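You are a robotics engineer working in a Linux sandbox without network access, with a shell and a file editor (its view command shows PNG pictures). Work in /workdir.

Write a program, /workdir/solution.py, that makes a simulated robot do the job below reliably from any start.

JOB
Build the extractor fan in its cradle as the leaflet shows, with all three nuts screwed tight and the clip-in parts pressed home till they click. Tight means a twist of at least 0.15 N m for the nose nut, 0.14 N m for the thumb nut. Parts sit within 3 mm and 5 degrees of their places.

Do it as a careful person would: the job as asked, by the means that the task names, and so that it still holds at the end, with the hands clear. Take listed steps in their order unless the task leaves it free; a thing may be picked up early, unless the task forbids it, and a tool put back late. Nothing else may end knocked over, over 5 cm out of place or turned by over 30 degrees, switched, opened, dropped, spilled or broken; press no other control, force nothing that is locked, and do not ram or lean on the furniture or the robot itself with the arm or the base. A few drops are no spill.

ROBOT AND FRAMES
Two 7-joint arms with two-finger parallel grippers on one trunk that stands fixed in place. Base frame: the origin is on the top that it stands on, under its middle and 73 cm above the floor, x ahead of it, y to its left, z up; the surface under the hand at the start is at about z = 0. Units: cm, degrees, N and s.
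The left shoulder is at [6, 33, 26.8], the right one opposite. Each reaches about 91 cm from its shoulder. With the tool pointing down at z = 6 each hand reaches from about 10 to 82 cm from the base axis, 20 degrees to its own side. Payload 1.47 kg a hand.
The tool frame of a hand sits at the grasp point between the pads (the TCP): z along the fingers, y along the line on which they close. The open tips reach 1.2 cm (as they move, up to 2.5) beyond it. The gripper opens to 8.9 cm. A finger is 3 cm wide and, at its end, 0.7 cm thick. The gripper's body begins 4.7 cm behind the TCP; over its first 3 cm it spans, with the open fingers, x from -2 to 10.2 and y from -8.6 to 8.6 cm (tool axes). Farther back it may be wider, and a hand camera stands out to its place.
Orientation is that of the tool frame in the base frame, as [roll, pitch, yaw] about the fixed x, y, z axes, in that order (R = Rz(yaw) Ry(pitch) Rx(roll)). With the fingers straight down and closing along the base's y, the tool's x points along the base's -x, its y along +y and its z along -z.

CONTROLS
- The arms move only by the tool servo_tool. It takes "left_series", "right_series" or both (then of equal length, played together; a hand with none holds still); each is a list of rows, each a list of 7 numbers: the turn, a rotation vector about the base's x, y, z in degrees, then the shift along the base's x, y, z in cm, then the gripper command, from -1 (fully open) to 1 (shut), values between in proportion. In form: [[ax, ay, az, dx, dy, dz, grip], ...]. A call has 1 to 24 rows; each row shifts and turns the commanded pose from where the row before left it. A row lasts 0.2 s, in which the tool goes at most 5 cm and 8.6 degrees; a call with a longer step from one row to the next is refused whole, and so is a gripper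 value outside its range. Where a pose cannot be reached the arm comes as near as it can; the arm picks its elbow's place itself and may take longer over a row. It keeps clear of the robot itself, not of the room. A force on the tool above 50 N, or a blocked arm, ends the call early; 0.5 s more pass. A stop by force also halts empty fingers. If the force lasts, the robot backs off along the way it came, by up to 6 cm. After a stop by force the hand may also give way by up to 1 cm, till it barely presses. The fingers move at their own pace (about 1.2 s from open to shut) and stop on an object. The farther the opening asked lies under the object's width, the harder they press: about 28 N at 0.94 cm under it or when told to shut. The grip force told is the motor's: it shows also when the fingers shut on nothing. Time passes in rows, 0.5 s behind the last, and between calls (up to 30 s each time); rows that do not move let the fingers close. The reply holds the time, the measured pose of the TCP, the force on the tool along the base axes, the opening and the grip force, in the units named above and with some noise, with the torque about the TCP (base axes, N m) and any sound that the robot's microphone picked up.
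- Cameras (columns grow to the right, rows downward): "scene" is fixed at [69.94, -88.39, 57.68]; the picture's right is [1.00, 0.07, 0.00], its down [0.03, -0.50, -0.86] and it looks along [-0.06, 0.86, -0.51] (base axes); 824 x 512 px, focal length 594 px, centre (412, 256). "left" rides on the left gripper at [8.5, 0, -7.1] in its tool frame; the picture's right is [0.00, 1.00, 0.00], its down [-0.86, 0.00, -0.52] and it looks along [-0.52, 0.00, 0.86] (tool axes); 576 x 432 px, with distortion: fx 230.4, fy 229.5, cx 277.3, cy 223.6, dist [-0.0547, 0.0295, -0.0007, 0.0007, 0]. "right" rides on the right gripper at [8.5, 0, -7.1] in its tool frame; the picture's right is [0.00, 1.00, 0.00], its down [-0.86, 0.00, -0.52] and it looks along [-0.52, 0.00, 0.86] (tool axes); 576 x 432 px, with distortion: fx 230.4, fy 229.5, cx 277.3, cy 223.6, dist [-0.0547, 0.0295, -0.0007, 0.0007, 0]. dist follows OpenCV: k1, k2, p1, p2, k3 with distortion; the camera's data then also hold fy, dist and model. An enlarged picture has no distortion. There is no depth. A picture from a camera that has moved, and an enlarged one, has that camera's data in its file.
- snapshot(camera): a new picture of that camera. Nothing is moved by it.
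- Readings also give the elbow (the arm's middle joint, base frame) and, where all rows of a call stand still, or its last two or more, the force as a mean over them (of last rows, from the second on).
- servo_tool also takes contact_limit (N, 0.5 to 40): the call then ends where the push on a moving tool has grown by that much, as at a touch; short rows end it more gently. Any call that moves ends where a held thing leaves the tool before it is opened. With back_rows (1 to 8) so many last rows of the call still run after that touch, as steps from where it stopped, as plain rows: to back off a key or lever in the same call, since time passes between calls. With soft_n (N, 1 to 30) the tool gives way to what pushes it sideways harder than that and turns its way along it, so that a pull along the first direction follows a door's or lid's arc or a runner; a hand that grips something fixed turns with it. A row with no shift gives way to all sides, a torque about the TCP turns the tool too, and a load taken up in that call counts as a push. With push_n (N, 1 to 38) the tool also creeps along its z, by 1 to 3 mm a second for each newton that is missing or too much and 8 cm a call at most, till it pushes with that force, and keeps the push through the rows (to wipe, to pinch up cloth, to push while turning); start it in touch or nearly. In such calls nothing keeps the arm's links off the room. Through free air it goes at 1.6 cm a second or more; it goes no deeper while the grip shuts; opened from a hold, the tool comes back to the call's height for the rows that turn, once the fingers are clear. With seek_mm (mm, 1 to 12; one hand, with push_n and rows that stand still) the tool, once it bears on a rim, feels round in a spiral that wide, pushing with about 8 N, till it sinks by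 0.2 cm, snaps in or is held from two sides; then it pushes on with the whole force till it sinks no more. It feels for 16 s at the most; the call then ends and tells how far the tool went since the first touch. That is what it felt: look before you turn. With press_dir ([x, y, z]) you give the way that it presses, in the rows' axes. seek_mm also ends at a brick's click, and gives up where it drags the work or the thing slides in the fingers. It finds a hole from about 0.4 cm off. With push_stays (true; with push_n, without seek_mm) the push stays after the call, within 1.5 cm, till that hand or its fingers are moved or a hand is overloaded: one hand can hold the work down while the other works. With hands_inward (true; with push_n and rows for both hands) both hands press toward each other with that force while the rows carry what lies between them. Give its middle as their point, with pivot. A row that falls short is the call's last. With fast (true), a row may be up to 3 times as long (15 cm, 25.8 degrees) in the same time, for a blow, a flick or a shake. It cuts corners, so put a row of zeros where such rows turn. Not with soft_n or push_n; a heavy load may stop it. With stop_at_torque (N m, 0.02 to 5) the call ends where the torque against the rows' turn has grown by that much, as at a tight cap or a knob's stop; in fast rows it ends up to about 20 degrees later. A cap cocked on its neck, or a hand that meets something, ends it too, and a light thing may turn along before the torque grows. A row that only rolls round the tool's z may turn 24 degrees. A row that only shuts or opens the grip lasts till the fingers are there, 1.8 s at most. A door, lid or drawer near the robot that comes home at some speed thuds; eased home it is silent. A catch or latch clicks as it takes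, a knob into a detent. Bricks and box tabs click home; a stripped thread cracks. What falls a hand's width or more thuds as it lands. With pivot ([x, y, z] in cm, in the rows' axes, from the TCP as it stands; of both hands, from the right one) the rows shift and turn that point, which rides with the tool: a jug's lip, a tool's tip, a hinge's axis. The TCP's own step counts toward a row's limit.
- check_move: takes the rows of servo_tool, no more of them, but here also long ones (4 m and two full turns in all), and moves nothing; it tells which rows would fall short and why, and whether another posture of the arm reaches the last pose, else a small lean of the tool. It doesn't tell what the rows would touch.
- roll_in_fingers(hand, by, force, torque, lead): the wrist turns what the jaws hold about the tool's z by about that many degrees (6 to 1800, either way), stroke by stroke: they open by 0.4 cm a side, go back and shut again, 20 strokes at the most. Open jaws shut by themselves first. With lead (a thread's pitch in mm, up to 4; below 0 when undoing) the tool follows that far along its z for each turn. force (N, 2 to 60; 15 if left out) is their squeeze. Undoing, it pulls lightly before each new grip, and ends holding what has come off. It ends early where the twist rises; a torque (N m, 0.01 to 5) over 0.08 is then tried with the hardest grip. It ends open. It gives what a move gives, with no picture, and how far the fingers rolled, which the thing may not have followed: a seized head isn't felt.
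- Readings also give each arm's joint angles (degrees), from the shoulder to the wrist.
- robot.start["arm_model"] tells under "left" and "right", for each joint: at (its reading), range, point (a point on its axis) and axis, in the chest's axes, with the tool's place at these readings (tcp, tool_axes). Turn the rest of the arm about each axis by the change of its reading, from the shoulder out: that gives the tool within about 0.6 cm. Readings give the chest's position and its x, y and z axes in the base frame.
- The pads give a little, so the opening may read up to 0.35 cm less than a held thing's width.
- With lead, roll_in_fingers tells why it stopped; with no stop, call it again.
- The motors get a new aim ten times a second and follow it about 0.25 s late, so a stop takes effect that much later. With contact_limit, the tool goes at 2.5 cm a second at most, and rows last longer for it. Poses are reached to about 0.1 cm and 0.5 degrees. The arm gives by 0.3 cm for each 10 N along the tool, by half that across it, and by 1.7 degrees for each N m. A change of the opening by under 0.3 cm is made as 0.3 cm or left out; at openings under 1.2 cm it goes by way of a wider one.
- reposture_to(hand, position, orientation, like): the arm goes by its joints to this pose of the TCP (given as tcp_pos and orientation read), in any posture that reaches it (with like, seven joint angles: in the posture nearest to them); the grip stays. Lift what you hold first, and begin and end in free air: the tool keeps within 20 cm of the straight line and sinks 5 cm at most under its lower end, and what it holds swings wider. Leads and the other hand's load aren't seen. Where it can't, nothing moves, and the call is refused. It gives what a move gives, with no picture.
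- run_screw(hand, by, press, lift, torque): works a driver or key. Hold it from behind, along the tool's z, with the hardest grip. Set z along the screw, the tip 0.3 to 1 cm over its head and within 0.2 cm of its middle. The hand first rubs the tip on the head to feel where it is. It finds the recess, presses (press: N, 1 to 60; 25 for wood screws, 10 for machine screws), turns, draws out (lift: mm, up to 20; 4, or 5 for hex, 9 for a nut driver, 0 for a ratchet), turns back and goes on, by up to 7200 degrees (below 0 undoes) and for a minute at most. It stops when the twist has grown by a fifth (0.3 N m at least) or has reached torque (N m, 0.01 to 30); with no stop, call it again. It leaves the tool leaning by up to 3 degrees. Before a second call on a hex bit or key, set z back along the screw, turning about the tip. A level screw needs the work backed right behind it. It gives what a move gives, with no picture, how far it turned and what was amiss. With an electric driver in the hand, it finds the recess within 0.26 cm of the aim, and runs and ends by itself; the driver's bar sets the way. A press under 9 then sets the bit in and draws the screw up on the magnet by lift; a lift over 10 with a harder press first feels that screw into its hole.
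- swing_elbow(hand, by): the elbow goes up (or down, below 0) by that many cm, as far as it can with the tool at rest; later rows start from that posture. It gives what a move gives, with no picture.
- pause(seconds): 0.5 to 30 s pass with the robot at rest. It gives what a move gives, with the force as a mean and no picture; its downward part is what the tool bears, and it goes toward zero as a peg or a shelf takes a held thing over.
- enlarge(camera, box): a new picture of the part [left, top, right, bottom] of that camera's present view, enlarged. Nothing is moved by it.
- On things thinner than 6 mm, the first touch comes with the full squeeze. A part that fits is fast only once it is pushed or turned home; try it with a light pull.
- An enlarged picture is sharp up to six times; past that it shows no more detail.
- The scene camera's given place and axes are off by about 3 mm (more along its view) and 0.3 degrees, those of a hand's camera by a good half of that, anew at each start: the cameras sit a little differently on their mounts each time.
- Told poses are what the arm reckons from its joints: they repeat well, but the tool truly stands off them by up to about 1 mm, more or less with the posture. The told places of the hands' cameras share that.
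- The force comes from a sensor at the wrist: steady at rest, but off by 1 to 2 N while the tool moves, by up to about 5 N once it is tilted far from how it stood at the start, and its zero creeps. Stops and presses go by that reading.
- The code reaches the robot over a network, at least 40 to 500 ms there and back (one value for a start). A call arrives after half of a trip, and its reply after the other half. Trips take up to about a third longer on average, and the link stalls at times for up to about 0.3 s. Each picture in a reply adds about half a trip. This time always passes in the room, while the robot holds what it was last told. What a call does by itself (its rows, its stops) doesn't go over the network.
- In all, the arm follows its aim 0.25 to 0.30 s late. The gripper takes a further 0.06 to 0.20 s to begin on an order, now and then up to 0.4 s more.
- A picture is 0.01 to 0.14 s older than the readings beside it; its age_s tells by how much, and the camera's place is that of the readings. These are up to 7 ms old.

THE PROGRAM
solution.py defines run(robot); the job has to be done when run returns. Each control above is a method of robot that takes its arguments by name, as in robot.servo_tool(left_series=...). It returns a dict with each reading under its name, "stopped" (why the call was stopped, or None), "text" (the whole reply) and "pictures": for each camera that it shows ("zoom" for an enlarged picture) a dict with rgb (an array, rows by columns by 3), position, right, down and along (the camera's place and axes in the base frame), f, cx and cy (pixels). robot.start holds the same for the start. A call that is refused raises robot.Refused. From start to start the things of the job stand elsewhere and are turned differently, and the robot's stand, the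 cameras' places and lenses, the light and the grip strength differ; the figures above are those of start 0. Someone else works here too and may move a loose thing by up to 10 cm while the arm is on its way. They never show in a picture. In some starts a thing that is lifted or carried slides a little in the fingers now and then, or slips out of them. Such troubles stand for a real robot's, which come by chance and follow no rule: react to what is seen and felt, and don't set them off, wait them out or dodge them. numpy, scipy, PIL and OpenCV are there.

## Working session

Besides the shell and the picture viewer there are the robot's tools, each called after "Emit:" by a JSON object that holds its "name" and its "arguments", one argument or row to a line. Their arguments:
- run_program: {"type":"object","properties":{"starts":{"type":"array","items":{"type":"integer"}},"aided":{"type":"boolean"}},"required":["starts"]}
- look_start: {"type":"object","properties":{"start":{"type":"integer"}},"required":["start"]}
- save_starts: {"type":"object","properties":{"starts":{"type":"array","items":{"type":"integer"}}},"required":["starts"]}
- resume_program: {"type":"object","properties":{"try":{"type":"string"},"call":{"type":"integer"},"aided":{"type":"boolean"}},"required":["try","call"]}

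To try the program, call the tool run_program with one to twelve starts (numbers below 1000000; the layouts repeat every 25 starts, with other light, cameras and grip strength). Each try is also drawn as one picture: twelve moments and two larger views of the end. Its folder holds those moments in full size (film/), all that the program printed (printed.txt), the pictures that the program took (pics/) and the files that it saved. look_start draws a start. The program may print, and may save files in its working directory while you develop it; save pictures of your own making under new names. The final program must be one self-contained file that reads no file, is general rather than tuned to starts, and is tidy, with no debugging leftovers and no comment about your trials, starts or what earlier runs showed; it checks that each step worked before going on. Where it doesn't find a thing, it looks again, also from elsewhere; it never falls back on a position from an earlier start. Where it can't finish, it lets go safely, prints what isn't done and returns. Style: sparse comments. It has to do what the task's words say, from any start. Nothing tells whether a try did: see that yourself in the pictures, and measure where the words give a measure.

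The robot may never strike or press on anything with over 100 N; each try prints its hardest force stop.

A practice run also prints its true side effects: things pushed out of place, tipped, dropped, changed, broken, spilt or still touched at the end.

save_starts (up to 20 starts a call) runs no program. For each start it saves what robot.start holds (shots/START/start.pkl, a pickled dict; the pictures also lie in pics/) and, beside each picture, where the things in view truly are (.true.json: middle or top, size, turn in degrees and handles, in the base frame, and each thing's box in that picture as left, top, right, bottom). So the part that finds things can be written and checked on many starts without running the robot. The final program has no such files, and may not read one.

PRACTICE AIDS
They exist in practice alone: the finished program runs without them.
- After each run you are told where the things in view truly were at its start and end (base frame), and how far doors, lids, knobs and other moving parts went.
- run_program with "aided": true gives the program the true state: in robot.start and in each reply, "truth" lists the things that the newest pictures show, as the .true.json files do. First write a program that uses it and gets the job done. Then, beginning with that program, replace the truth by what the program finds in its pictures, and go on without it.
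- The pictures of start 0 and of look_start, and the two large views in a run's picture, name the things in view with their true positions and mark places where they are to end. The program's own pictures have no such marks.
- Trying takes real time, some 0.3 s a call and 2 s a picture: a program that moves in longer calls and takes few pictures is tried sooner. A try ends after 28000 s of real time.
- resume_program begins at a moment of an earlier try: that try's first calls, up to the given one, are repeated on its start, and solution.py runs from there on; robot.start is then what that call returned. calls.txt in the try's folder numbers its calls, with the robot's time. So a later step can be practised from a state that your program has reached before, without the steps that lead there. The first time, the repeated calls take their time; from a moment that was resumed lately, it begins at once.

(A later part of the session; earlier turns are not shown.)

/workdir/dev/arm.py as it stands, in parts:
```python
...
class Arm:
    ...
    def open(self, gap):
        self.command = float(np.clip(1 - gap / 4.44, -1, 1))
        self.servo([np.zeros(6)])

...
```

```bash
cd /workdir; cat src/e_arm.py src/f_job.py
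```

```text
# ---------------------------------------------------------------- the arms

class Trouble(Exception):
    """A step didn't go as expected; the job looks again and tries anew."""


class Link:
    """The robot, its latest readings, and a count of the parts that it has heard click in and not pop out."""

    def __init__(self, robot):
        self.robot, self.reply, self.clicks = robot, robot.start, 0

    def call(self, name, **arguments):
        try:
            self.reply = {**self.reply, **getattr(self.robot, name)(**arguments)}
        except self.robot.Refused as reason:
            raise Trouble(f'{name} was refused: {reason}') from None
        heard = [line for line in self.reply['text'].splitlines() if line.startswith('heard')]
        self.clicks += any('snap' in line or 'click' in line for line in heard) - any('pop' in line for line in heard)
        note_call(name, arguments, self.reply, heard)  # dev
        return self.reply


def tip_reach(gap):
    return np.sqrt(5.5 ** 2 - (gap / 2 - 0.93) ** 2) - 3.03


def fingers(gap):
    g, tip = gap / 2, tip_reach(gap)
    return Blocks.spanning((-1.55, 1.55, g, g + 0.65, tip - 3.9, tip), (-0.8, 0.8, g, g + 1.15, tip - 3.9, tip - 1.3),
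                           (-1.55, 1.55, g, g + 1.6, tip - 5.3, tip - 3.9),
                           (-1.5, 1.5, g, g + 3.4, tip - 8, tip - 5.3)).around(0, 180)


PALM = Blocks.spanning((-2.3, 2.3, -5.5, 5.5, -8, -4.5), (-4.2, 4.2, -5.5, 5.5, -18, -7.5), (-8, -4, -4, 4, -16, -8.6),
                       (2, 11.2, -3.2, 3.2, -11, -5.1), (-5.5, 5.5, -5.5, 5.5, -30, -18))
STILL = np.zeros(6)


class Arm:
    def __init__(self, link, side):
        self.link, self.side, self.sign = link, side, 1 if side == 'left' else -1
        start = link.robot.start
        model, chest = start['arm_model'][side], np.array(start['chest position'])
        self.home, self.axes = np.array(model['at']), unit(np.array(model['axis']))
        self.pivots = np.array(model['point']) + chest
        self.zero = Pose(model['tcp'] + chest, Rotation.from_matrix(np.transpose(model['tool_axes'])).as_matrix())
        self.shoulder = self.pivots[0]
        self.offset, self.skew, self.unloaded = np.zeros(3), Pose(), np.zeros(3)
        self.lens = View(start['pictures'][side])
        self.mount = self.pose.inv() * self.lens.cam
        self.command, self.clutter, self.solved = -1.0, Blocks(), {}
        self.held = self.grasp = None
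        self.aim = self.pose.p

    def read(self, key):
        return np.array(self.link.reply[f'{self.side}_{key}'], float)

    @property
    def pose(self):
        R = Rotation.from_euler('xyz', self.read('orientation'), degrees=True).as_matrix()
        return Pose(self.read('tcp_pos') + self.offset, R)

    @property
    def gap(self):
        return float(self.read('finger_gap'))

    @property
    def force(self):
        return self.read('ft_force') - self.unloaded

    def tare(self):
        self.unloaded, self.aim = self.read('ft_force'), self.pose.p

    def relax(self):
        """Takes back what the arm has given way by since the tare."""
        self.shift(self.pose.p - self.aim, 0.6)

    @property
    def holds(self):
        return abs(self.gap + 0.1 - self.grasp.width) < 0.35

    @property
    def carried(self):
        """The pose of the part in the jaws."""
        return self.pose * self.grasp.hold.inv()

    def forward(self, q):
        """The tool's pose, and each joint's place and axis."""
        R, p, pivots, axes = EYE, 0, [], []
        for pivot, axis, spin in zip(self.pivots, self.axes,
                                     Rotation.from_rotvec(self.axes * np.radians(q - self.home)[:, None]).as_matrix()):
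            pivots.append(R @ pivot + p)
            axes.append(R @ axis)
            R = R @ spin
            p = pivots[-1] - R @ pivot
        return Pose(p, R) * self.zero, np.array(pivots), np.array(axes)

    def solve(self, pose):
        """Joint angles with the elbow up, or None where the pose is not within easy reach."""
        key = np.round(np.r_[pose.p, 20 * pose.R.ravel()], 1).tobytes()
        if key not in self.solved:
            found = []
            for swivel in (0, -15, -30):
                if found and found[-1][1] > 2.4 or (q := self.posture(pose, swivel)) is None:
                    break
                found.append((q, self.shoulder_room(q)))
            q, room = best(found)
            self.solved[key] = q if room > 1.7 else None
        return self.solved[key]

    def posture(self, pose, swivel):
        wrist = pose([0, 0, -24.5]) - self.shoulder
        if length(wrist) > 73:
            return None
        bearing = -self.sign * np.degrees(np.arctan2(wrist[1], wrist[0]))
        q = np.array([bearing, 15, swivel, 95, 0, 70, wrap(bearing - 180 + self.sign * Pose(R=pose.R @ DOWN).yaw)])
        free = [0, 1, 3, 4, 5, 6]
        for _ in range(16):
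            now, pivots, axes = self.forward(q)
            error = now.step_to(pose) / [30, 30, 30, 1, 1, 1]
            if np.abs(error).max() < 1e-3:
                q[6] = wrap(q[6])
                easy = 34 < q[3] < 167 and abs(q[4]) < 110 and 15 < q[5] < 160 and abs(q[6]) < 150 and abs(q[1]) < 100
                return q if easy else None
            J = np.c_[np.cross(axes, now.p - pivots) / 30, axes].T[:, free]
            step = np.degrees(np.linalg.solve(J.T @ J + 1e-3 * np.eye(6), J.T @ error))
            q[free] += step * min(1, 25 / np.abs(step).max())
        return None

    def mind(self, clutter):
        self.clutter, self.solved = clutter, {}

    def shoulder_room(self, q):
        """How far the upper arm, which bulges inward at the shoulder, stays from the clutter."""
        _, pivots, axes = self.forward(q)
        along, inward = unit(pivots[2] - pivots[1]), -self.sign * axes[1]
        core = [pivots[1] + a * along + b * inward for a, b in product(range(0, 17, 2), (0, 4.5, 8.5))]
        return self.clutter.distance(np.array(core)).min(initial=99) - 4.5

    def forearm(self, q):
        elbow, wrist = self.forward(q)[1][3:5]
        along = unit(wrist - elbow)
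        across = unit(np.cross(along, Z))
        return Blocks((elbow + wrist) / 2, [length(wrist - elbow) / 2 + 5, 6, 6], [along, across, np.cross(along, across)])

    def servo(self, rows, **options):
        """Plays rows of (turn, shift); tells whether they ran to their end."""
        rows = [[float(v) for v in row] + [self.command] for row in rows]
        for i in range(0, len(rows), 24):
            if self.link.call('servo_tool', **{f'{self.side}_series': rows[i:i + 24]}, **options)['stopped']:
                self.aim = self.pose.p
                return False
        self.aim = self.pose.p if 'push_n' in options else self.aim + np.sum(rows, 0)[3:6]
        return True

    def move(self, pose, step=3.0, **options):
        shift, rotation = pose.p - self.pose.p, np.degrees(turn_between(self.pose.R, pose.R))
        n = int(np.ceil(max(length(shift) / step, length(rotation) / 7, 1e-6)))
        return self.servo([np.r_[rotation, shift] / n] * n, **options)

    def shift(self, by, step=3.0, **options):
        return self.move(self.pose.shifted(by), step, **options)

    def withdraw(self, pose):
        """Backs out of a contact, which the robot may take for a loss of what it held and stop at."""
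        any(self.move(pose, 1.5) for _ in range(3))

    def settle(self, pose):
        for _ in range(5):
            error = self.pose.step_to(pose)
            if length(error[:2]) < 0.035 and abs(error[2]) < 0.08 and np.degrees(length(error[3:])) < 0.3:
                return
            self.move(pose, contact_limit=8)

    def swing(self, pose, q, splits=3):
        """Goes straight by the joints. Where that strays far from the tool's straight line, the robot would choose a
        way of its own, blind to the room; such a move is made in legs."""
        way = np.linspace(self.read('joint angles'), q, 9)
        path = np.array([self.forward(k)[0].p for k in way])
        stray, dip = length(path - np.linspace(path[0], path[-1], 9)).max(), path[[0, -1], 2].min() - path[:, 2].min()
        if stray < 15 and dip < 3 or not splits:
            angles = Rotation.from_matrix(pose.R).as_euler('xyz', degrees=True)
            try:
                return not self.link.call('reposture_to', hand=self.side, position=(pose.p - self.offset).tolist(),
                                          orientation=angles.tolist(), like=q.tolist())['stopped']
            except Trouble:
                note('refused', show(pose), round(stray), round(dip), sys.exc_info()[1])  # dev
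                if not splits:
                    raise
        return self.swing(self.forward(way[4])[0], way[4], splits - 1) and self.swing(pose, q, splits - 1)

    def set_gap(self, gap):
        self.command = float(np.clip(1 - gap / 4.44, -1, 1))
        self.servo([STILL])

    def look(self, points, margin=0.5):
        """An enlarged picture that holds these points."""
        self.lens.cam, size = self.pose * self.mount, self.lens.size
        points = np.atleast_2d(points)
        uv = self.lens.project(points)
        pad = margin * self.lens.f[0] / max(self.lens.cam.local(points)[:, 2].min(), 5)
        low, high = np.clip(uv.min(0) - pad, 0, size), np.clip(uv.max(0) + pad, 0, size)
        half = size / 2 * np.clip(((high - low) / size).max(), 1 / 6, 1)
        middle = np.clip((low + high) / 2, half, size - half)
        frame = [int(round(v)) for v in np.r_[middle - half, middle + half]]
        picture = self.link.call('enlarge', camera=self.side, box=frame)['pictures']['zoom']
        view = View(picture, (fingers(self.gap) + PALM[:1]).at(self.pose))
        view.cam = (view.cam * self.skew).shifted(self.offset)
        return view

    def viewpoints(self, target, eye):
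        """Tool poses that put the camera at the eye with the target in free view, the most upright first."""
        sight, poses = unit(target - eye), []
        for yaw, slant in product(range(0, 360, 20), (12, 25)):
            y = unit(np.cross(sight, turn(Z, yaw) @ X))
            z = turn(y, slant) @ sight
            R = np.c_[np.cross(y, z), y, z]
            cost = angle(z, -Z) + slant + 12 * abs(y[0]) + 0.06 * abs(wrap(yaw))
            poses.append((cost, Pose(eye - R @ self.mount.p, R)))
        return [pose for _, pose in sorted(poses, key=lambda c: c[0])]


# ---------------------------------------------------------------- getting about and looking

def square(middle, hx, hy):
    return middle + CORNERS[::2] * [hx, hy, 0]


class Worker:
    def __init__(self, robot):
        self.link, self.bench = Link(robot), Bench()
        self.arms = [Arm(self.link, side) for side in ('left', 'right')]
        self.care = {}

    def other(self, arm):
        return self.arms[arm is self.arms[0]]

    def arms_for(self, point):
        return sorted(self.arms, key=lambda arm: length(point - arm.shoulder))

    def hand(self, arm):
        """The hand with what it holds, in the tool's frame."""
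        blocks = fingers(arm.gap) + PALM
        return blocks + arm.held.kind.body.at(arm.grasp.hold.inv()) if arm.held else blocks

    def reachable(self, arm, pose, height):
        """The pose raised to a height, and drawn toward the shoulder as far as that needs."""
        inward = unit((arm.shoulder - pose.p) * [1, 1, 0])
        raised = (pose.shifted(max(height - pose.p[2], 0) * Z + k * inward) for k in range(0, 14, 2))
        return next((p for p in raised if arm.solve(p) is not None), None)

    def travel(self, arm, goal):
        """From free air to free air, as low as the way allows."""
        if goal is None or arm.solve(goal) is None:
            raise Trouble(f'the {arm.side} arm does not reach that far')
        obstacles, hand, now = self.bench.obstacles(arm.held), self.hand(arm), arm.pose

        def room(poses):
            return min(hand.at(pose).clearance(obstacles, 3.0) for pose in poses)

        def line(a, b):
            return [a.nudged(a.step_to(b) * k) for k in np.linspace(0, 1, 8)]
        joints, enough = arm.read('joint angles'), min(2.5, room([now, goal])) * 0.7 - 0.05
        change = np.abs(joints - arm.solve(goal))
        if length(goal.p - now.p) < 15 and change.max() < 35 and change[2] < 12 and room(line(now, goal)) >= enough:
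            arrived = arm.move(goal, **self.care)
        else:
            for height in (0, 12, 16, 20, 24, 28, 33, 38):
                a = now if now.p[2] >= height else self.reachable(arm, now, height) or now.shifted((height - now.p[2]) * Z)
                b = goal if goal.p[2] > height - 0.5 else self.reachable(arm, goal, height) or goal
                first = joints if a is now or arm.solve(a) is None else arm.solve(a)
                if room(arm.forward(q)[0] for q in np.linspace(first, arm.solve(b), 20)) > 2.5:
                    break
            over = self.reachable(arm, goal, goal.p[2] + 3.5) or goal
            arrived = ((a is now or arm.move(a, **self.care)) and arm.swing(b, arm.solve(b))
                       and (over.p[2] > b.p[2] - 0.1 or arm.move(over, 2.5, **self.care))
                       and (b is goal or arm.move(goal, contact_limit=15)))
        if not arrived or length(arm.pose.p - goal.p) > 1:
            if 'held thing' not in str(self.link.reply['stopped']):
                # The room is not as believed, so the arms feel their way from here on.
                self.care = {'contact_limit': 15}
                arm.shift(4 * Z, **self.care)
            raise Trouble(f'the {arm.side} arm was stopped on its way')

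    def park(self, arm):
        rest = Pose([34, 50 * arm.sign, 34], turn(Z, 130 * arm.sign) @ DOWN)
        if length(arm.pose.p - rest.p) > 3:
            self.travel(arm, rest)

    def go(self, arm, goal):
        self.park(self.other(arm))
        self.travel(arm, goal)

    def view_from(self, eye, points, margin):
        target = np.atleast_2d(points).mean(0)
        obstacles = self.bench.obstacles()
        for spin, nearer in product((0, 30, -30, 60, -60), (0, 0.15, 0.3)):
            for arm in self.arms_for(target):
                place = target + turn(Z, spin) @ (eye - target)
                for pose in arm.viewpoints(target, place + nearer * (arm.shoulder - place) * [1, 1, 0]):
                    q = arm.solve(pose)
                    if q is not None and (self.hand(arm).at(pose) + arm.forearm(q)).clearance(obstacles, 3) > 2.5:
                        self.go(arm, pose)
                        return arm.look(points, margin)
        raise Trouble('no place to look from')

    def find_station(self):
        """Finds the housing, and sets each hand's camera and reckoning by it."""
        bench, first = self.bench, [View(self.link.robot.start['pictures'][arm.side]) for arm in self.arms]
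        pose, match = (None, 0) if bench.housing.pose else bench.find_housing(first)
        for arm, yaw in product(self.arms, (90, 180)):
            if match < 0.5:
                above = Pose([45, 12 * arm.sign, 36], turn(Z, yaw * arm.sign) @ DOWN)
                arm.swing(above, arm.solve(above))
                pose, match = bench.find_housing([View(self.link.call('snapshot', camera=arm.side)['pictures'][arm.side])])
        if match < 0.5:
            raise Trouble('the housing is not to be seen')
        bench.housing.pose, bench.mat.pose = pose, pose * MAT_UNDER_HOUSING
        found = []
        for arm in self.arms:
            views, arm.skew = [], Pose()
            for yaw, lean, distance in ((45, 0, 30), (110, 0, 19.5), (160, 15, 30), (270, -10, 30)):
                R = turn(Z, arm.sign * yaw) @ turn(Y, lean) @ DOWN
                eye = pose([-2.5, 0, 0]) - distance * R @ turn(Y, -20) @ Z
                self.go(arm, self.reachable(arm, Pose(eye - R @ arm.mount.p, R), 0))
                views.append(arm.look(pose(square(-2.5 * X, 10.5, 8))))
            seen, arm.skew = fit_camera(pose, views, Blocks())
            if fit(HOUSING.shape, seen, views, [0.08], belief(0.01, 0.01))[1] < 0.6:
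                raise Trouble('the pictures of the housing disagree')
            found.append(seen)
        pose = found[0].nudged(found[0].step_to(found[1]) / 2)
        bench.housing.pose = Pose(pose.p, turn(Z, pose.yaw))
        bench.mat.pose = bench.housing.pose * MAT_UNDER_HOUSING
        for arm, seen in zip(self.arms, found):
            arm.offset = pose.p - seen.p

    def scan(self, middle, turned=0):
        """Two pictures of a patch of the bench, from different sides."""
        ways = [turn(Z, turned) @ [k * 10, k * 4, 0] + 35 * Z for k in (1, -1)]
        return [self.view_from(middle + way, square(middle, 12.5, 17), margin=0) for way in ways]

    def cells(self):
        return [self.bench.mat.pose([x, y, 0]) for x, y in ((-13, -31), (10, -31), (10, 0), (-13, 0), (-13, 31), (10, 31))]
```

```bash
cd /workdir; cat src/i_build.py
```

```text
# ---------------------------------------------------------------- putting together

def persist(step, tries):
    """Runs a step till it gets through without trouble."""
    for _ in range(tries - 1):
        try:
            return step()
        except Trouble:
            note('TROUBLE', sys.exc_info()[1])  # dev
            continue
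    return step()


class Builder(Handler):
    def __init__(self, robot):
        super().__init__(robot)
        self.todo = list(SEATS)

    def sight_base(self, seat, views, pose=None, depth=0.1):
        """Where this hand sees the part that bears the seat."""
        base = self.bench.base(seat)
        seen, match = fit(base.kind.shape, pose or base.pose, views, (0.3, 0.2, 0.12, 0.08, 0.06),
                          belief([0.15, 0.15, depth], [0.15, 0.15, 0.4]), self.bench.bodies(base))
        note('  base', round(match, 2), np.round((seen * seat.pose).p - (base.pose * seat.pose).p, 2), np.round(np.degrees(base.pose.step_to(seen)[3:]), 2))  # dev
        keep(views[-1], 'base', base.kind, seen, self.bench.bodies(base))  # dev
        return seen if match > 0.35 else pose or base.pose

    def insert(self, arm, seat, turned):
        """Brings the held part past the mouth of its seat, and gives its place as this hand sees it."""
        thing, base, offset = arm.held, self.bench.base(seat), seat.pose * turned

        def tool(height):
            return (seen * offset).shifted(height * Z) * arm.grasp.hold

        def height():
            return arm.pose.p[2] - tool(0).p[2]

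        def inside():
            mouth = min(seat.entry, 1) - 0.14 if seat.fix == 'click' else seat.entry - 0.25
            return height() < mouth or self.link.clicks > clicks

        def close_up():
            points = np.r_[arm.carried(thing.kind.body.corners), (seen * offset)(thing.kind.body.corners)]
            return arm.look(points, 1.0)
        seen, clicks = base.pose, self.link.clicks
        self.go(arm, self.reachable(arm, tool(seat.clear + 1.5), 0) or tool(seat.clear + 0.5))
        view = close_up()
        self.check_hold(arm, view)
        wide = arm.look(base.body.corners)
        seen = self.sight_base(seat, [wide, view])
        if PALM.at(tool(0)).clearance(self.bench.obstacles(thing)) < 0.2 or arm.solve(tool(0)) is None or \
                fingers(arm.gap).at(tool(0)).clearance(self.bench.bodies(thing)) < -0.15:
            raise Trouble(f'the {thing.kind.name} has slid too far in the jaws')
        arm.move(tool(seat.clear + 0.4), contact_limit=10)
        for attempt in range(5):
            if not arm.move(tool(seat.entry + 0.25), 0.5, contact_limit=6) and height() > seat.entry + 0.5:
                break
            arm.settle(tool(seat.entry + 0.25))
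            arm.tare()
            arm.shift(-(seat.entry + 0.5) * Z, 0.15, contact_limit=4)
            note('  lowered', round(height(), 2), 'of', seat.entry, np.round((arm.pose.p - tool(0).p)[:2], 2), np.round(arm.force, 1), arm.read('wrist_torque'))  # dev
            self.check_grip(arm)
            touch = height()
            if not inside() and seat.fix == 'click':
                for force in (5, 11):
                    if not inside():
                        self.push(arm, force)
                    if not inside() and seat.kind in LONG:
                        self.wiggle(arm)
                arm.relax()
                note('  firmer', round(height(), 2), np.round((arm.pose.p - tool(0).p)[:2], 2), np.round(arm.force, 1))  # dev
            if not inside() and attempt:
                arm.servo([STILL] * 2, push_n=10, seek_mm=1 + attempt)
                note('  sought', round(height(), 2), np.round((arm.pose.p - tool(0).p)[:2], 2), self.link.reply['stopped'])  # dev
            if inside():
                return seen * offset
            arm.shift(0.3 * Z)
            note('  lifted', round(height(), 2), np.round(arm.force, 1))  # dev
            if seat.fix == 'screw' and arm.force[2] < -2.5:
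                # The thread has it already.
                arm.shift(-0.3 * Z)
                return seen * offset
            # A touch above the rim means that the part hangs lower in the jaws than believed.
            arm.grasp.hold = arm.grasp.hold.shifted(np.clip(touch - seat.entry, 0, 0.3) * Z)
            view = close_up()
            self.check_hold(arm, view)
            seen = self.sight_base(seat, [view], seen, 0.01)
        arm.move(tool(seat.clear + 1.5))
        if seat.fix == 'screw' and thing.last_seen is not None:
            # A nut looks much the same from both ends, and this one may have landed upside down.
            arm.grasp.hold = flipped(thing.kind, arm.carried).inv() * arm.pose
        raise Trouble(f'the {thing.kind.name} does not go in')

    def push(self, arm, most):
        """From a touch, pushes down in stages till a click or this force. The arm gives sideways, which is made good."""
        start, inward, clicks = arm.pose.p, unit((arm.shoulder - arm.pose.p) * [1, 1, 0]), self.link.clicks
        for _ in range(10):
            depth, slant = min(0.5, (most - arm.force[2]) / 16), np.clip(0.1 + arm.force[2] / 25, 0.1, 0.35)
            if depth < 0.1 or self.link.clicks > clicks:
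                break
            arm.shift(depth * (slant * inward - Z) + (start - arm.pose.p + arm.force / 45) * [1, 1, 0], 0.15)
            note('   pushed', most, np.round(arm.pose.p, 2), np.round(arm.force, 1), arm.read('wrist_torque'))  # dev

    def wiggle(self, arm):
        """Works a long part to and fro under load, so that an end on the rim drops in."""
        moves = (np.r_[0, 0, 0, 0.15 * arm.pose.R[:, 0]], np.r_[0.6 * Z, 0, 0, 0])
        arm.servo([k * move for move in moves for k in (1, 1, 0, -1, -1, -1, -1, 0, 1, 1)])
        note('   wiggled', np.round(arm.pose.p, 2), np.round(arm.force, 1), arm.read('wrist_torque'))  # dev

    def press(self, arm, thing, along):
        """Presses a part home with the fingertips, that far along its y from its middle."""
        gap = 2.0 if thing.kind is HOOD else 0.0
        spot = thing.middle + along * thing.pose.R[:, 1]
        tool = Pose([*spot[:2], thing.body.corners[:, 2].max() + tip_reach(gap)], arm.pose.R)
        arm.set_gap(gap)
        arm.move(tool.shifted(1.5 * Z), contact_limit=10)
        arm.tare()
        arm.move(tool.shifted(-0.3 * Z), 0.2, contact_limit=4)
        note('  pressing', np.round(arm.pose.p - tool.p, 2))  # dev
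        # A part that is jammed high up would give way with a blow under the full force.
        self.push(arm, 46 if arm.pose.p[2] < tool.p[2] + 0.7 else 20)
        arm.relax()
        note('  relaxed', np.round(arm.pose.p, 2), np.round(arm.force, 1))  # dev
        arm.withdraw(tool.shifted(6 * Z))

    def screw(self, arm, place):
        """Runs a nut down in long strokes, then tightens it with the hardest grip."""
        height, lowest = arm.pose.p[2] - 0.05, (place * arm.grasp.hold).p[2]
        arm.shift(-0.1 * Z)
        for _ in range(22):
            rows = int((arm.sign * arm.read('joint angles')[6] + 120) // 20)
            free = arm.servo([[0, 0, -20, 0, 0, -PITCH / 18]] * rows, stop_at_torque=0.1)
            note('  stroke', rows, np.round(arm.carried.p - place.p, 2), arm.read('ft_force'), arm.read('wrist_torque'))  # dev
            self.check_grip(arm)
            if free:
                height = max(height - rows * PITCH / 18, lowest - 0.05)
            else:
                reply = self.link.call('roll_in_fingers', hand=arm.side, by=180, force=15, torque=TIGHT, lead=10 * PITCH)
                note('  roll', np.round(arm.carried.p - place.p, 2), reply['stopped'])  # dev
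                if 'torque asked' in (reply['stopped'] or ''):
                    return
            arm.set_gap(arm.grasp.width + 0.8)
            arm.servo([[0, 0, 24, 0, 0, 0]] * int((120 - arm.sign * arm.read('joint angles')[6]) // 24))
            arm.settle(Pose([*place.p[:2], height], turn(Z, Pose(R=arm.pose.R @ DOWN).yaw) @ DOWN))
            arm.set_gap(0)
        raise Trouble(f'the {arm.held.kind.name} does not get tight')

    def sight(self, arm, thing):
        """A fitted part's pose as a new picture shows it, and how well that matches."""
        view, others = arm.look(thing.body.corners, 1.0), self.bench.bodies(thing)
        shape, reaches = thing.kind.shape, (0.3, 0.2, 0.12, 0.08)
        starts = [thing.pose.nudged(np.r_[0, 0, 0, lean * arm.pose.R[:, 0]]) for lean in np.radians([0, 5, -5])]
        pose, match = best(fit(shape, start, [view], reaches, belief([0.07, 0.07, 0.15], [6, 6, 3]), others, thing.pose)
                           for start in starts)
        if match < 0.7 and thing.kind.radius < 4:
            starts = [Pose(thing.pose.p + 0.45 * Z, turn(turn(Z, yaw) @ X, lean) @ thing.pose.R)
                      for yaw, lean in [(0, 0), *product(range(0, 360, 45), (15, 30))]]
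            other, better = best(fit(shape, slide(shape, start, [view], 0.4, others), [view], reaches,
                                     belief([0.2, 0.2, 0.15], [10, 10, 3]), others) for start in starts)
            note('  leaning', round(match, 2), round(better, 2), show(other))  # dev
            pose, match = (other, better) if better > match + 0.2 else (pose, match)
        note('  verify', round(match, 2), np.round(pose.p - thing.pose.p, 2), np.round(np.degrees(thing.pose.step_to(pose)[3:]) @ arm.pose.R, 1), true_state(self.link.reply, thing))  # dev
        keep(view, 'verify', thing.kind, pose, others)  # dev
        return pose, match

    def verify(self, arm, thing, proud):
        """Checks that the part stands at its place, no more than that much too high."""
        pose, match = self.sight(arm, thing)
        error = pose.p - thing.pose.p
        if match < 0.45:
            thing.forget()
        elif length(error[:2]) > 0.3 or error[2] > proud or pose.tilt > 12:
            thing.pose = pose
        else:
            return
        raise Trouble(f'the {thing.kind.name} does not sit in its place')

    def leans(self, arm, thing):
        pose, match = self.sight(arm, thing)
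        return match > 0.5 and abs(np.degrees(turn_between(thing.pose.R, pose.R) @ arm.pose.R[:, 0])) > 3

    def regrip(self, arm, thing):
        """Shuts the jaws on a part in its seat once more, which sets it upright."""
        tool = thing.pose * arm.grasp.hold
        arm.set_gap(arm.grasp.width + 0.8)
        arm.move(tool.shifted(4 * Z))
        arm.tare()
        if not arm.move(tool, 0.5, contact_limit=5) and arm.pose.p[2] > tool.p[2] + 0.4:
            arm.withdraw(tool.shifted(6 * Z))
            return False
        arm.set_gap(0)
        arm.held = thing
        return True

    def clip(self, arm, seat, place, clicks):
        """Pushes a part home in the jaws, then with the fingertips, till it has clicked and stands upright."""
        def clicked():
            return self.link.clicks > clicks
        thing = arm.held
        for attempt in range(3):
            if attempt and not clicked():
                arm.shift(0.35 * Z)
                arm.shift(-Z, 0.15, contact_limit=4)
            for force in (12, 20 if seat.kind in MARKED else 26):
                if not clicked():
                    self.push(arm, force)
                if not clicked() and seat.kind in LONG and force == 12:
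                    self.wiggle(arm)
            # Opened under load, the jaws would lunge and drag the part along.
            arm.relax()
            note('  relaxed', np.round(arm.pose.p, 2), np.round(arm.force, 1))  # dev
            self.let_go(arm, 0.25).pose = place
            for along in {SLAT: [0], COVER: [0, 4, -4]}.get(seat.kind, [0, 0]):
                if not clicked():
                    self.verify(arm, thing, seat.entry)
                    self.press(arm, thing, along)
            if seat.kind is SLAT and not clicked():
                # A slat looks the same from both edges, but only one of them clips in.
                thing.pose, thing.top_known = flipped(SLAT, thing.pose), True
                break
            if clicked() and not self.leans(arm, thing) or attempt == 2 or not self.regrip(arm, thing):
                break
        if not clicked():
            raise Trouble(f'the {thing.kind.name} has not clicked')

    def fasten(self, arm, seat, turned):
        thing, clicks = arm.held, self.link.clicks
        place = self.insert(arm, seat, turned)
        if seat.fix == 'click':
            self.clip(arm, seat, place, clicks)
        else:
            if seat.fix == 'screw':
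                self.screw(arm, place)
            else:
                arm.move((place * arm.grasp.hold).shifted(-0.7 * Z), 0.15, contact_limit=8)
            self.let_go(arm, 0.25).pose = place
            self.verify(arm, thing, 0.25)
        thing.loose = False

    def mount(self, seat):
        for _ in range(10):
            things = [t for t in self.bench.things if t.kind is seat.kind and t.loose and t.pose]
            if not things:
                raise Trouble(f'the {seat.kind.name} is not to be seen')
            goal = (self.bench.base(seat).pose * seat.pose).p
            thing = min(things, key=lambda t: (length(t.middle - goal) > 4, not t.top_known, t.pose.tilt // 10,
                                               t.middle[0] * (-1 if seat.pose.p[0] > 6 else 1)))
            self.inspect(thing)
            move = self.planner.next_move(thing, seat)
            if not move:
                if push := self.planner.shove(thing):
                    self.shove(thing, *push)
                self.planner.failed = []
                thing.forget()
                raise Trouble(f'no hand gets at the {seat.kind.name}')
            part, arm, grasp, place = move
            note(f"t={self.link.reply['time_s']:.0f}", part.kind.name, arm.side, 'slack', grasp.slack, 'lean', round(angle((part.pose * grasp.hold).R[:, 2], -Z)), '->', show(place) if isinstance(place, Pose) else place)  # dev
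            if place is not None:
                self.shift_part(*move)
                continue
            turned = self.planner.seatings(arm, thing, seat, grasp)[0]
            if self.pick(arm, thing, grasp):
                return self.fasten(arm, seat, turned)
        raise Trouble(f'the {seat.kind.name} cannot be brought to its seat')

    def empty_hands(self):
        for arm in self.arms:
            if arm.held:
                arm.set_gap(0)
                if arm.holds:
                    self.put_down_anyhow(arm)
                else:
                    self.let_go(arm, 0.6).forget()

    def next_step(self):
        self.empty_hands()
        self.find_missing()
        if self.todo[0].kind is COVER:
            self.clear_surroundings()
        self.mount(self.todo[0])
        self.todo.pop(0)

    def build(self):
        if self.planner: return self.build_on()  # dev
        persist(self.find_station, 3)
        self.planner = Planner(self.bench, self.arms)
        persist(self.survey, 3)
        self.build_on()  # dev
    def build_on(self):  # dev
        while self.todo:
            checkpoint(self)  # dev
            persist(self.next_step, 10)

    def clear_surroundings(self):
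        """Moves aside what the fan would shield from the hands once it is taller."""
        for thing in self.bench.things:
            if thing.loose and thing.pose and thing.kind not in (COVER, FRAME) and self.planner.hemmed_in(thing):
                if move := self.planner.aside(thing, self.planner.taken):
                    self.shift_part(*move)

    def finish(self):
        for _ in range(3 if self.bench.mat.pose else 0):
            try:
                self.empty_hands()
                for arm in self.arms:
                    self.park(arm)
                return
            except Trouble as trouble:
                print(f'While letting go: {trouble}.')


def run(robot):
    builder = Builder(robot)
    builder = resumed(builder)  # dev
    try:
        builder.build()
    except Trouble as trouble:
        print(f'Stopped: {trouble}. Not fitted:', ', '.join(seat.kind.name for seat in builder.todo))
    finally:
        builder.finish()
```

```bash
cd /workdir; cat dev/off.py dev/vw2.py | head -90; grep -n "enlarge" runs/044_start65/calls.txt | tail -8; grep -B12 -A30 -m1 "TROUBLE the right arm was stopped" runs/044_start68/log.txt | cut -c1-200
```

```text
import os; os.makedirs('/tmp/w',exist_ok=True); os.chdir('/tmp/w')
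exec(open('/workdir/solution.py').read())
def from_ck(path):
    state=pickle.load(open('/workdir/runs/'+path,'rb'))
    class Fake: start=state['start']
    b=_Builder(Fake())
    b.bench.housing.pose = Pose(*state['housing']); b.bench.mat.pose = b.bench.housing.pose * MAT_UNDER_HOUSING
    b.bench.clutter = Blocks(*state['clutter'])
    for t, (p, loose, top) in zip(b.bench.things, state['things']): t.pose, t.loose, t.top_known = p and Pose(*p), loose, top
    for a, (o, s, c) in zip(b.arms, state['arms']): a.offset, a.skew, a.command = o, Pose(*s), c
    if path<'026':
        c=b.bench.clutter[:1]; R=c.axes[0].T; foot=c.mid[0]-R@[-3.8,0,16.5]; P=Pose(foot,R@turn(Y,38))
        board = Blocks.spanning((-1, 0, -21.3, 21.3, 0, 30.3), (-10, 0, -21.3, 21.3, 0, 20))
        b.bench.clutter=board.at(P*Pose([-0.3, 0, 0.4], turn(Y, -30)))+b.bench.clutter[1:]
    for a in b.arms: a.mind(b.bench.clutter)
    b.planner = Planner(b.bench, b.arms); b.todo = SEATS[state['n']:]
    return b
def rpy(p,e): return Pose(p,Rotation.from_euler('xyz',e,degrees=True).as_matrix())
def thing_of(b,kind): return next(t for t in b.bench.things if t.kind is kind and t.loose)
def pic(run,n,b=None,arm=None):
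    import json; from PIL import Image
    d=json.load(open(f'/workdir/runs/{run}/pics/{n:03d}_zoom.json')); d['rgb']=np.array(Image.open(f'/workdir/runs/{run}/pics/{n:03d}_zoom.png').convert('RGB'))
    return d
src=open('/workdir/dev/vw.py').read().split("if __name__")[0]; exec(src)
def views_of(run,b,lo,hi):
    out=[]
    for f in sorted(glob.glob(f'/workdir/runs/{run}/pics/*_zoom.json'),key=lambda f:int(f.split('/')[-1].split('_')[0])):
        n=int(f.split('/')[-1].split('_')[0])
        if lo<=n<=hi:
            d=json.load(open(f)); side=d.get('camera') or d.get('name')
            arm=b.arms[0] if side=='left' else b.arms[1] if side=='right' else b.arms[int(d['position'][1]<0)]
            v=view_of(run,n,b,arm,4); v.n=n; out.append(v)
    return out
def share(kind,pose,v,others):
    P=pose(np.concatenate([h.mid[0]+0.55*h.half[0]*np.r_[CORNERS,[0*Z]] for h,_ in kind.handles]))
    s=v.shows(P,others)
    return round(float(v.tone(kind.tone,P)[s].mean()),2) if s.sum()>3 else None
if __name__=='__main__':
  print(open('/workdir/runs/031_start16/pics/'+sorted(os.listdir('/workdir/runs/031_start16/pics'))[10]).read()[:600])
  for run in ('031_start16','031_start17','031_start23','031_start15'):
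    b=from_ck(run+'/ck00.pkl'); V=views_of(run,b,20,75)
    print(run,len(V),[(t.kind.name.split()[-1],[share(t.kind,t.pose,v,b.bench.bodies(t)) for v in nearest(V,t.middle)]) for t in b.bench.things if t.kind is not SLAT or t is b.bench.things[2]])
  for run,lo,kind,P in (('031_start16',320,TIMER,[([41.47,-7.9,3.01],[87.4,70.8,178]),([41.36,-24.05,1.47],[80.3,-.6,-179.8]),([42.83,-16.87,1.99],[81.2,2.4,178.6]),([53.55,3.58,1.35],[97.9,-17.8,-179.8])]),('031_start17',290,TIMER,[([42.01,-.05,1.47],[90.8,8.4,91]),([53.47,-37.56,2.09],[114.3,-1.2,-178.6]),([62.66,-21.45,1.79],[90,0,0])])):
    b=from_ck(run+'/ck04.pkl'); V=views_of(run,b,lo,lo+120); t=thing_of(b,kind)
    for p,e in P:
        pose=rpy(p,e); print(run,p,[share(kind,pose,v,b.bench.bodies(t)) for v in V if v.shows(pose.p)][:12])
1031:1031 2081.9 s enlarge
1033:1033 2085.2 s enlarge
1036:1036 2093.2 s enlarge
1038:1038 2096.2 s enlarge
1040:1040 2099.2 s enlarge
1042:1042 2103.2 s enlarge
1044:1044 2109.8 s enlarge
1046:1046 2112.5 s enlarge
   pushed 12 [44.59 -7.53 10.9 ] [ 0.2  1.9 -0.1] [ 0.09  0.02 -0.03]
   pushed 12 [44.63 -7.5  10.74] [-0.3  0.7  6. ] [-0.15  0.23 -0.03]
   pushed 12 [44.65 -7.47 10.69] [-1.8 -0.5 12.4] [-0.08  0.18 -0.03]
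    ['heard: snap']
   wiggled [44.62 -7.47 10.62] [-1.8  0.8 11.1] [-0.11  0.2   0.23]
  relaxed [44.62 -7.47 10.62] [ 3.   2.5 -2. ]
  verify 0.87 [0.   0.02 0.04] [-0.1 -0.1 -0. ] TRUE [44.7, -7.6, 8.9] yaw 90.0 tilt 0
== step 8 front frame call 546 t=880
t=880 front frame right slack 0.6 lean 0 -> None
  confirm front frame 0.96 1.0 [ 49.18 -26.12   1.2 ] [-0.1 -0.  95.1] [-0.01  0.01 -0.05]
  took front frame right 1.8 1.8
    stopped: reposture_to stopped (right hand): the held thing left the tool; the commanded pose is now the measured one
TROUBLE the right arm was stopped on its way
found front frame  0.28 [ 50.13 -26.27   0.79] [  1.3   0.6 104.2]
found front frame on fan 0.26 [ 53.05 -13.26  11.45] [-0.4 -0.1 90.1]
found front frame  0.29 [ 49.79 -26.23   0.99] [  -0.8    0.3 -165.4]
found front frame on fan 0.28 [49.28 -9.02 11.42] [ 7.3 -1.7 90.4]
found front frame  0.3 [ 50.24 -26.15   1.21] [ -0.    0.  104.6]
TROUBLE the front frame is not to be seen
found front frame  0.28 [ 49.97 -26.19   0.98] [  -0.9   -0.2 -165.2]
found front frame on fan 0.25 [ 53.05 -13.26  11.44] [-0.6  0.2 89.9]
found front frame  0.28 [ 49.65 -26.3    1.07] [  2.1   0.5 107. ]
found front frame on fan 0.26 [44.36 -9.64 11.29] [-0.3 -2.3  0.7]
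found front frame  0.3 [ 50.12 -26.05   1.2 ] [  -2.3    0.7 -165.3]
TROUBLE the front frame is not to be seen
found front frame  0.26 [ 50.36 -26.67   1.22] [  -0.     0.  -165.4]
found front frame on fan 0.25 [ 53.08 -13.32  11.45] [ 0.6 -0.6 90.4]
found front frame  0.26 [ 49.7  -26.14   1.15] [ -0.   -0.  105.3]
found front frame on fan 0.28 [49.29 -9.02 11.38] [ 7.2 -1.4 90.5]
found front frame  0.29 [ 50.11 -26.1    1.15] [  -1.8    0.6 -165.4]
TROUBLE the front frame is not to be seen
found front frame  0.27 [ 50.15 -26.26   0.77] [  0.7   0.4 104.3]
found front frame on fan 0.25 [ 53.08 -13.27  11.47] [ 0.5 -0.1 90.2]
found front frame  0.28 [ 49.78 -26.22   0.98] [  -0.8    0.3 -165.3]
found front frame on fan 0.25 [44.28 -9.77 11.27] [-8.1 -1.6  5.1]
found front frame  0.3 [ 50.11 -26.09   1.2 ] [  -2.     0.9 -165.3]
TROUBLE the front frame is not to be seen
found front frame  0.28 [ 49.66 -26.58   0.65] [   3.    -0.5 -164.8]
found front frame on fan 0.25 [ 53.1  -13.22  11.41] [ 0.7 -0.3 90.4]
found front frame  0.27 [ 38.83 -63.72   0.  ] [-0.   0.  89.8]
found front frame on fan 0.27 [49.26 -9.04 11.4 ] [ 7.3 -1.4 90.7]
found front frame  0.3 [ 50.13 -26.03   1.19] [  -2.3    1.  -165.2]
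TROUBLE the front frame is not to be seen
```

View /workdir/runs/044_start68/film.png

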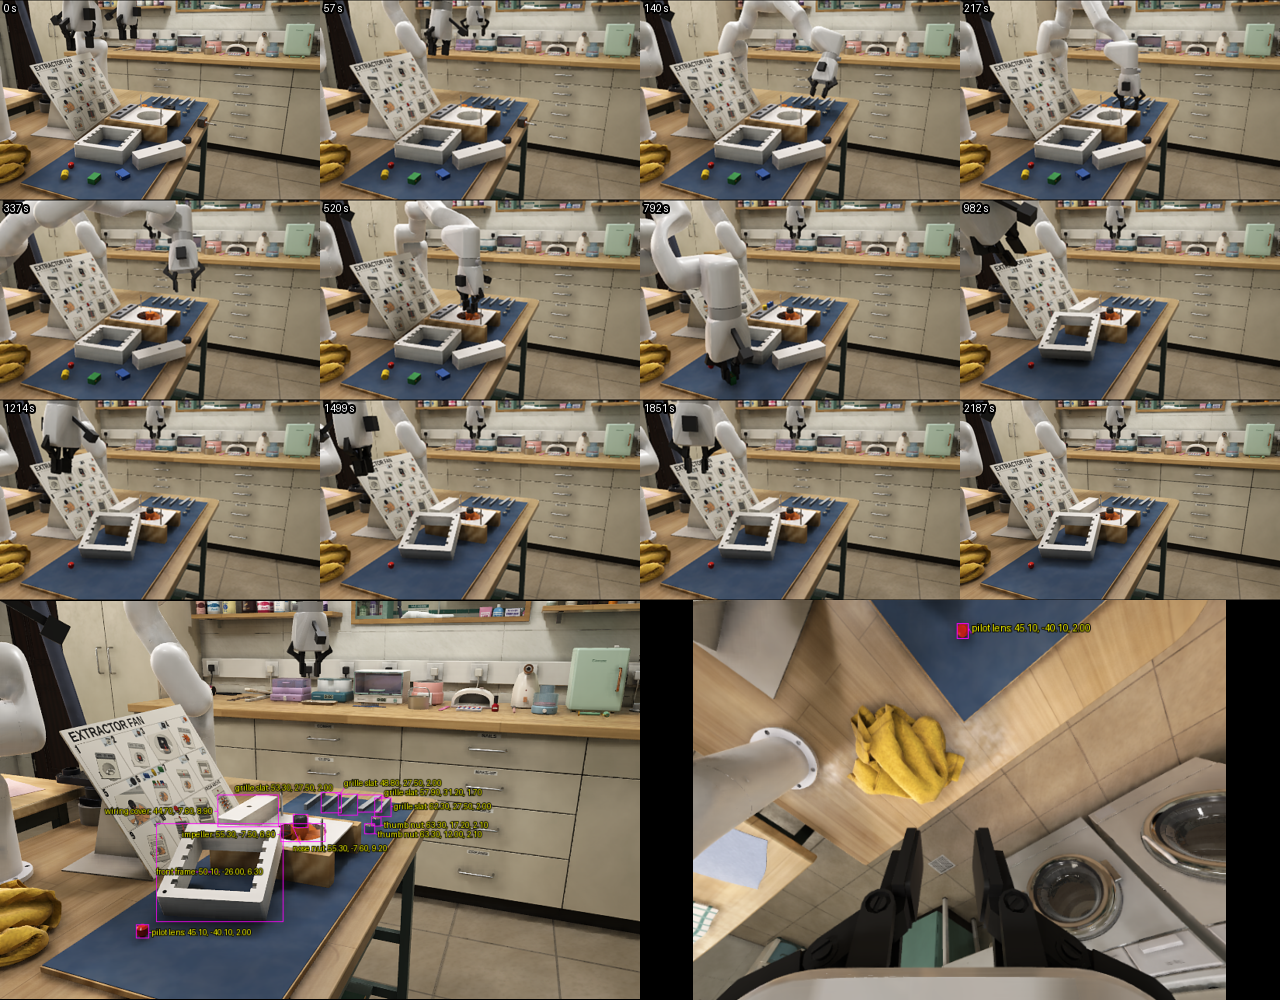

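```bash
cd /workdir; python3 - <<'E'
import glob,re,collections
took=collections.Counter(); lost=collections.Counter()
for f in sorted(glob.glob('runs/0[2-4]*/log.txt')):
    last=None
    for l in open(f):
        m=re.match(r'\s+took (.*) (left|right)',l)
        if m: last=m.group(1); took[last]+=1
        if 'held thing left' in l and last: lost[last]+=1; 
        if 'held thing left' in l and last in('front frame','impeller','motor','wiring cover'): print(f,last,l[:60].strip())
for k in took: print(k,took[k],lost[k])
E
cat dev/vw.py | head -30; ls runs/044_start65/pics | tail -5; grep -n "found capacitor" runs/044_start65/log.txt | head -3; grep -n -A6 "left the tool" runs/044_start65/calls.txt | head; sed -n 355,385p runs/044_start65/calls.txt | cut -c1-100
```

```text
runs/024_start29/log.txt wiring cover stopped: servo_tool stopped in row 4 (right hand): the h
runs/029_start29/log.txt wiring cover stopped: reposture_to stopped (left hand): the held thin
runs/031_start22/log.txt motor stopped: reposture_to stopped (left hand): the held thin
runs/032_start22/log.txt motor stopped: servo_tool stopped in row 4 (left hand): the he
runs/041_start14/log.txt front frame stopped: servo_tool stopped in row 4 (right hand): the h
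runs/044_start60/log.txt wiring cover stopped: reposture_to stopped (right hand): the held thi
runs/044_start61/log.txt front frame stopped: servo_tool stopped in row 4 (right hand): the h
runs/044_start62/log.txt motor stopped: servo_tool stopped in row 3 (left hand): the he
runs/044_start62/log.txt front frame stopped: servo_tool stopped in row 4 (right hand): the h
runs/044_start68/log.txt front frame stopped: reposture_to stopped (right hand): the held thi
runs/044_start71/log.txt motor stopped: servo_tool stopped in row 1 (left hand): the he
motor 102 4
hood 83 9
impeller 90 0
nose nut 96 2
timer module 209 6
capacitor 179 3
terminal block 144 4
wiring cover 70 3
front frame 66 4
thumb nut 164 19
pilot lens 62 0
slat 373 12
exec(open('/workdir/dev/off.py').read())
import glob,re
def view_of(run,n,b,arm,gap):
    d=pic(run,n); v=View(d); tool=v.cam*arm.mount.inv(); tool=tool.shifted(arm.offset)
    v.hand=(fingers(gap)+PALM[:1]).at(tool); v.cam=(v.cam*arm.skew).shifted(arm.offset); return v
def last_view(run,kfile):
    im=cv2.imread(glob.glob(f'/workdir/runs/{run}/{kfile}')[0])[::8,::8].astype(float); bestn=None
    for f in glob.glob(f'/workdir/runs/{run}/pics/*_zoom.png'):
        e=np.abs(cv2.imread(f)[::8,::8]-im).mean()
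        if bestn is None or e<bestn[0]: bestn=(e,int(f.split('/')[-1].split('_')[0]))
    return bestn[1]
if __name__=='__main__':
  for run,n,k in (('031_start16',4,'k018_verify*'),('031_start17',4,'k016_verify*'),('031_start23',4,'k018_verify*'),('031_start24',4,'k021_verify*'),('031_start15',6,'k026_verify*'),('024_start26',4,'k*verify_module*'),('024_start33',4,'k*verify_module*'),('031_start18',6,'k*verify_block*'),('031_start22',16,'k063*'),('031_start22',16,'k064*'),('031_start22',16,'k065*')):
    b=from_ck(f'{run}/ck{n:02d}.pkl'); seat=SEATS[n]; t=thing_of(b,seat.kind); t.pose=b.bench.base(seat).pose*seat.pose
    v=view_of(run,last_view(run,k),b,b.arms[n!=16],1.8); out=[]
    for name,starts,prior in (('old',[t.pose],belief([0.05,0.05,0.4],[2,2,2])),('new',[t.pose.nudged(np.r_[0,0,0,np.radians(a)*t.pose.R[:,int(seat.kind in LONG)]]) for a in (0,-5,5)],belief([0.07,0.07,0.15],[6,6,3]))):
        p,m=best(fit(t.kind.shape,s,[v],(0.3,0.2,0.12,0.08),prior,b.bench.bodies(t),anchor=t.pose) for s in starts); e=t.pose.step_to(p)
        out.append(f'{name} {m:.2f} {np.round(e[:3],2)} {np.round(np.degrees(e[3:]),1)}')
    print(run,t.kind.name,*out)
993_zoom.png
995_zoom.json
995_zoom.png
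997_zoom.json
997_zoom.png
15:found capacitor  0.77 [ 52.62 -18.16   2.1 ] [90.   0.  80.3]
127:found capacitor  0.5 [56.73 14.2   1.17] [ 0.   0.  -0.1]
128:found capacitor on fan 0.0 [64.46  2.34  7.2 ] [0. 0. 0.]
355 670.1 s servo_tool
356 671.7 s servo_tool
357 674.0 s servo_tool
358 675.2 s servo_tool
359 679.4 s reposture_to
360 680.3 s servo_tool
361 681.9 s servo_tool
362 683.7 s servo_tool
363 687.3 s reposture_to
364 687.6 s enlarge
365 689.7 s reposture_to
366 690.0 s enlarge
367 694.9 s reposture_to
368 695.1 s enlarge
369 697.4 s reposture_to
370 697.7 s enlarge
371 702.2 s reposture_to
372 706.3 s reposture_to
373 706.6 s enlarge
374 709.6 s reposture_to
375 709.8 s enlarge
376 712.0 s reposture_to
377 712.2 s enlarge
378 716.1 s reposture_to
379 716.5 s enlarge
380 720.5 s reposture_to
381 720.8 s enlarge
382 724.5 s reposture_to
383 724.8 s enlarge
384 728.7 s reposture_to
385 729.0 s enlarge
```

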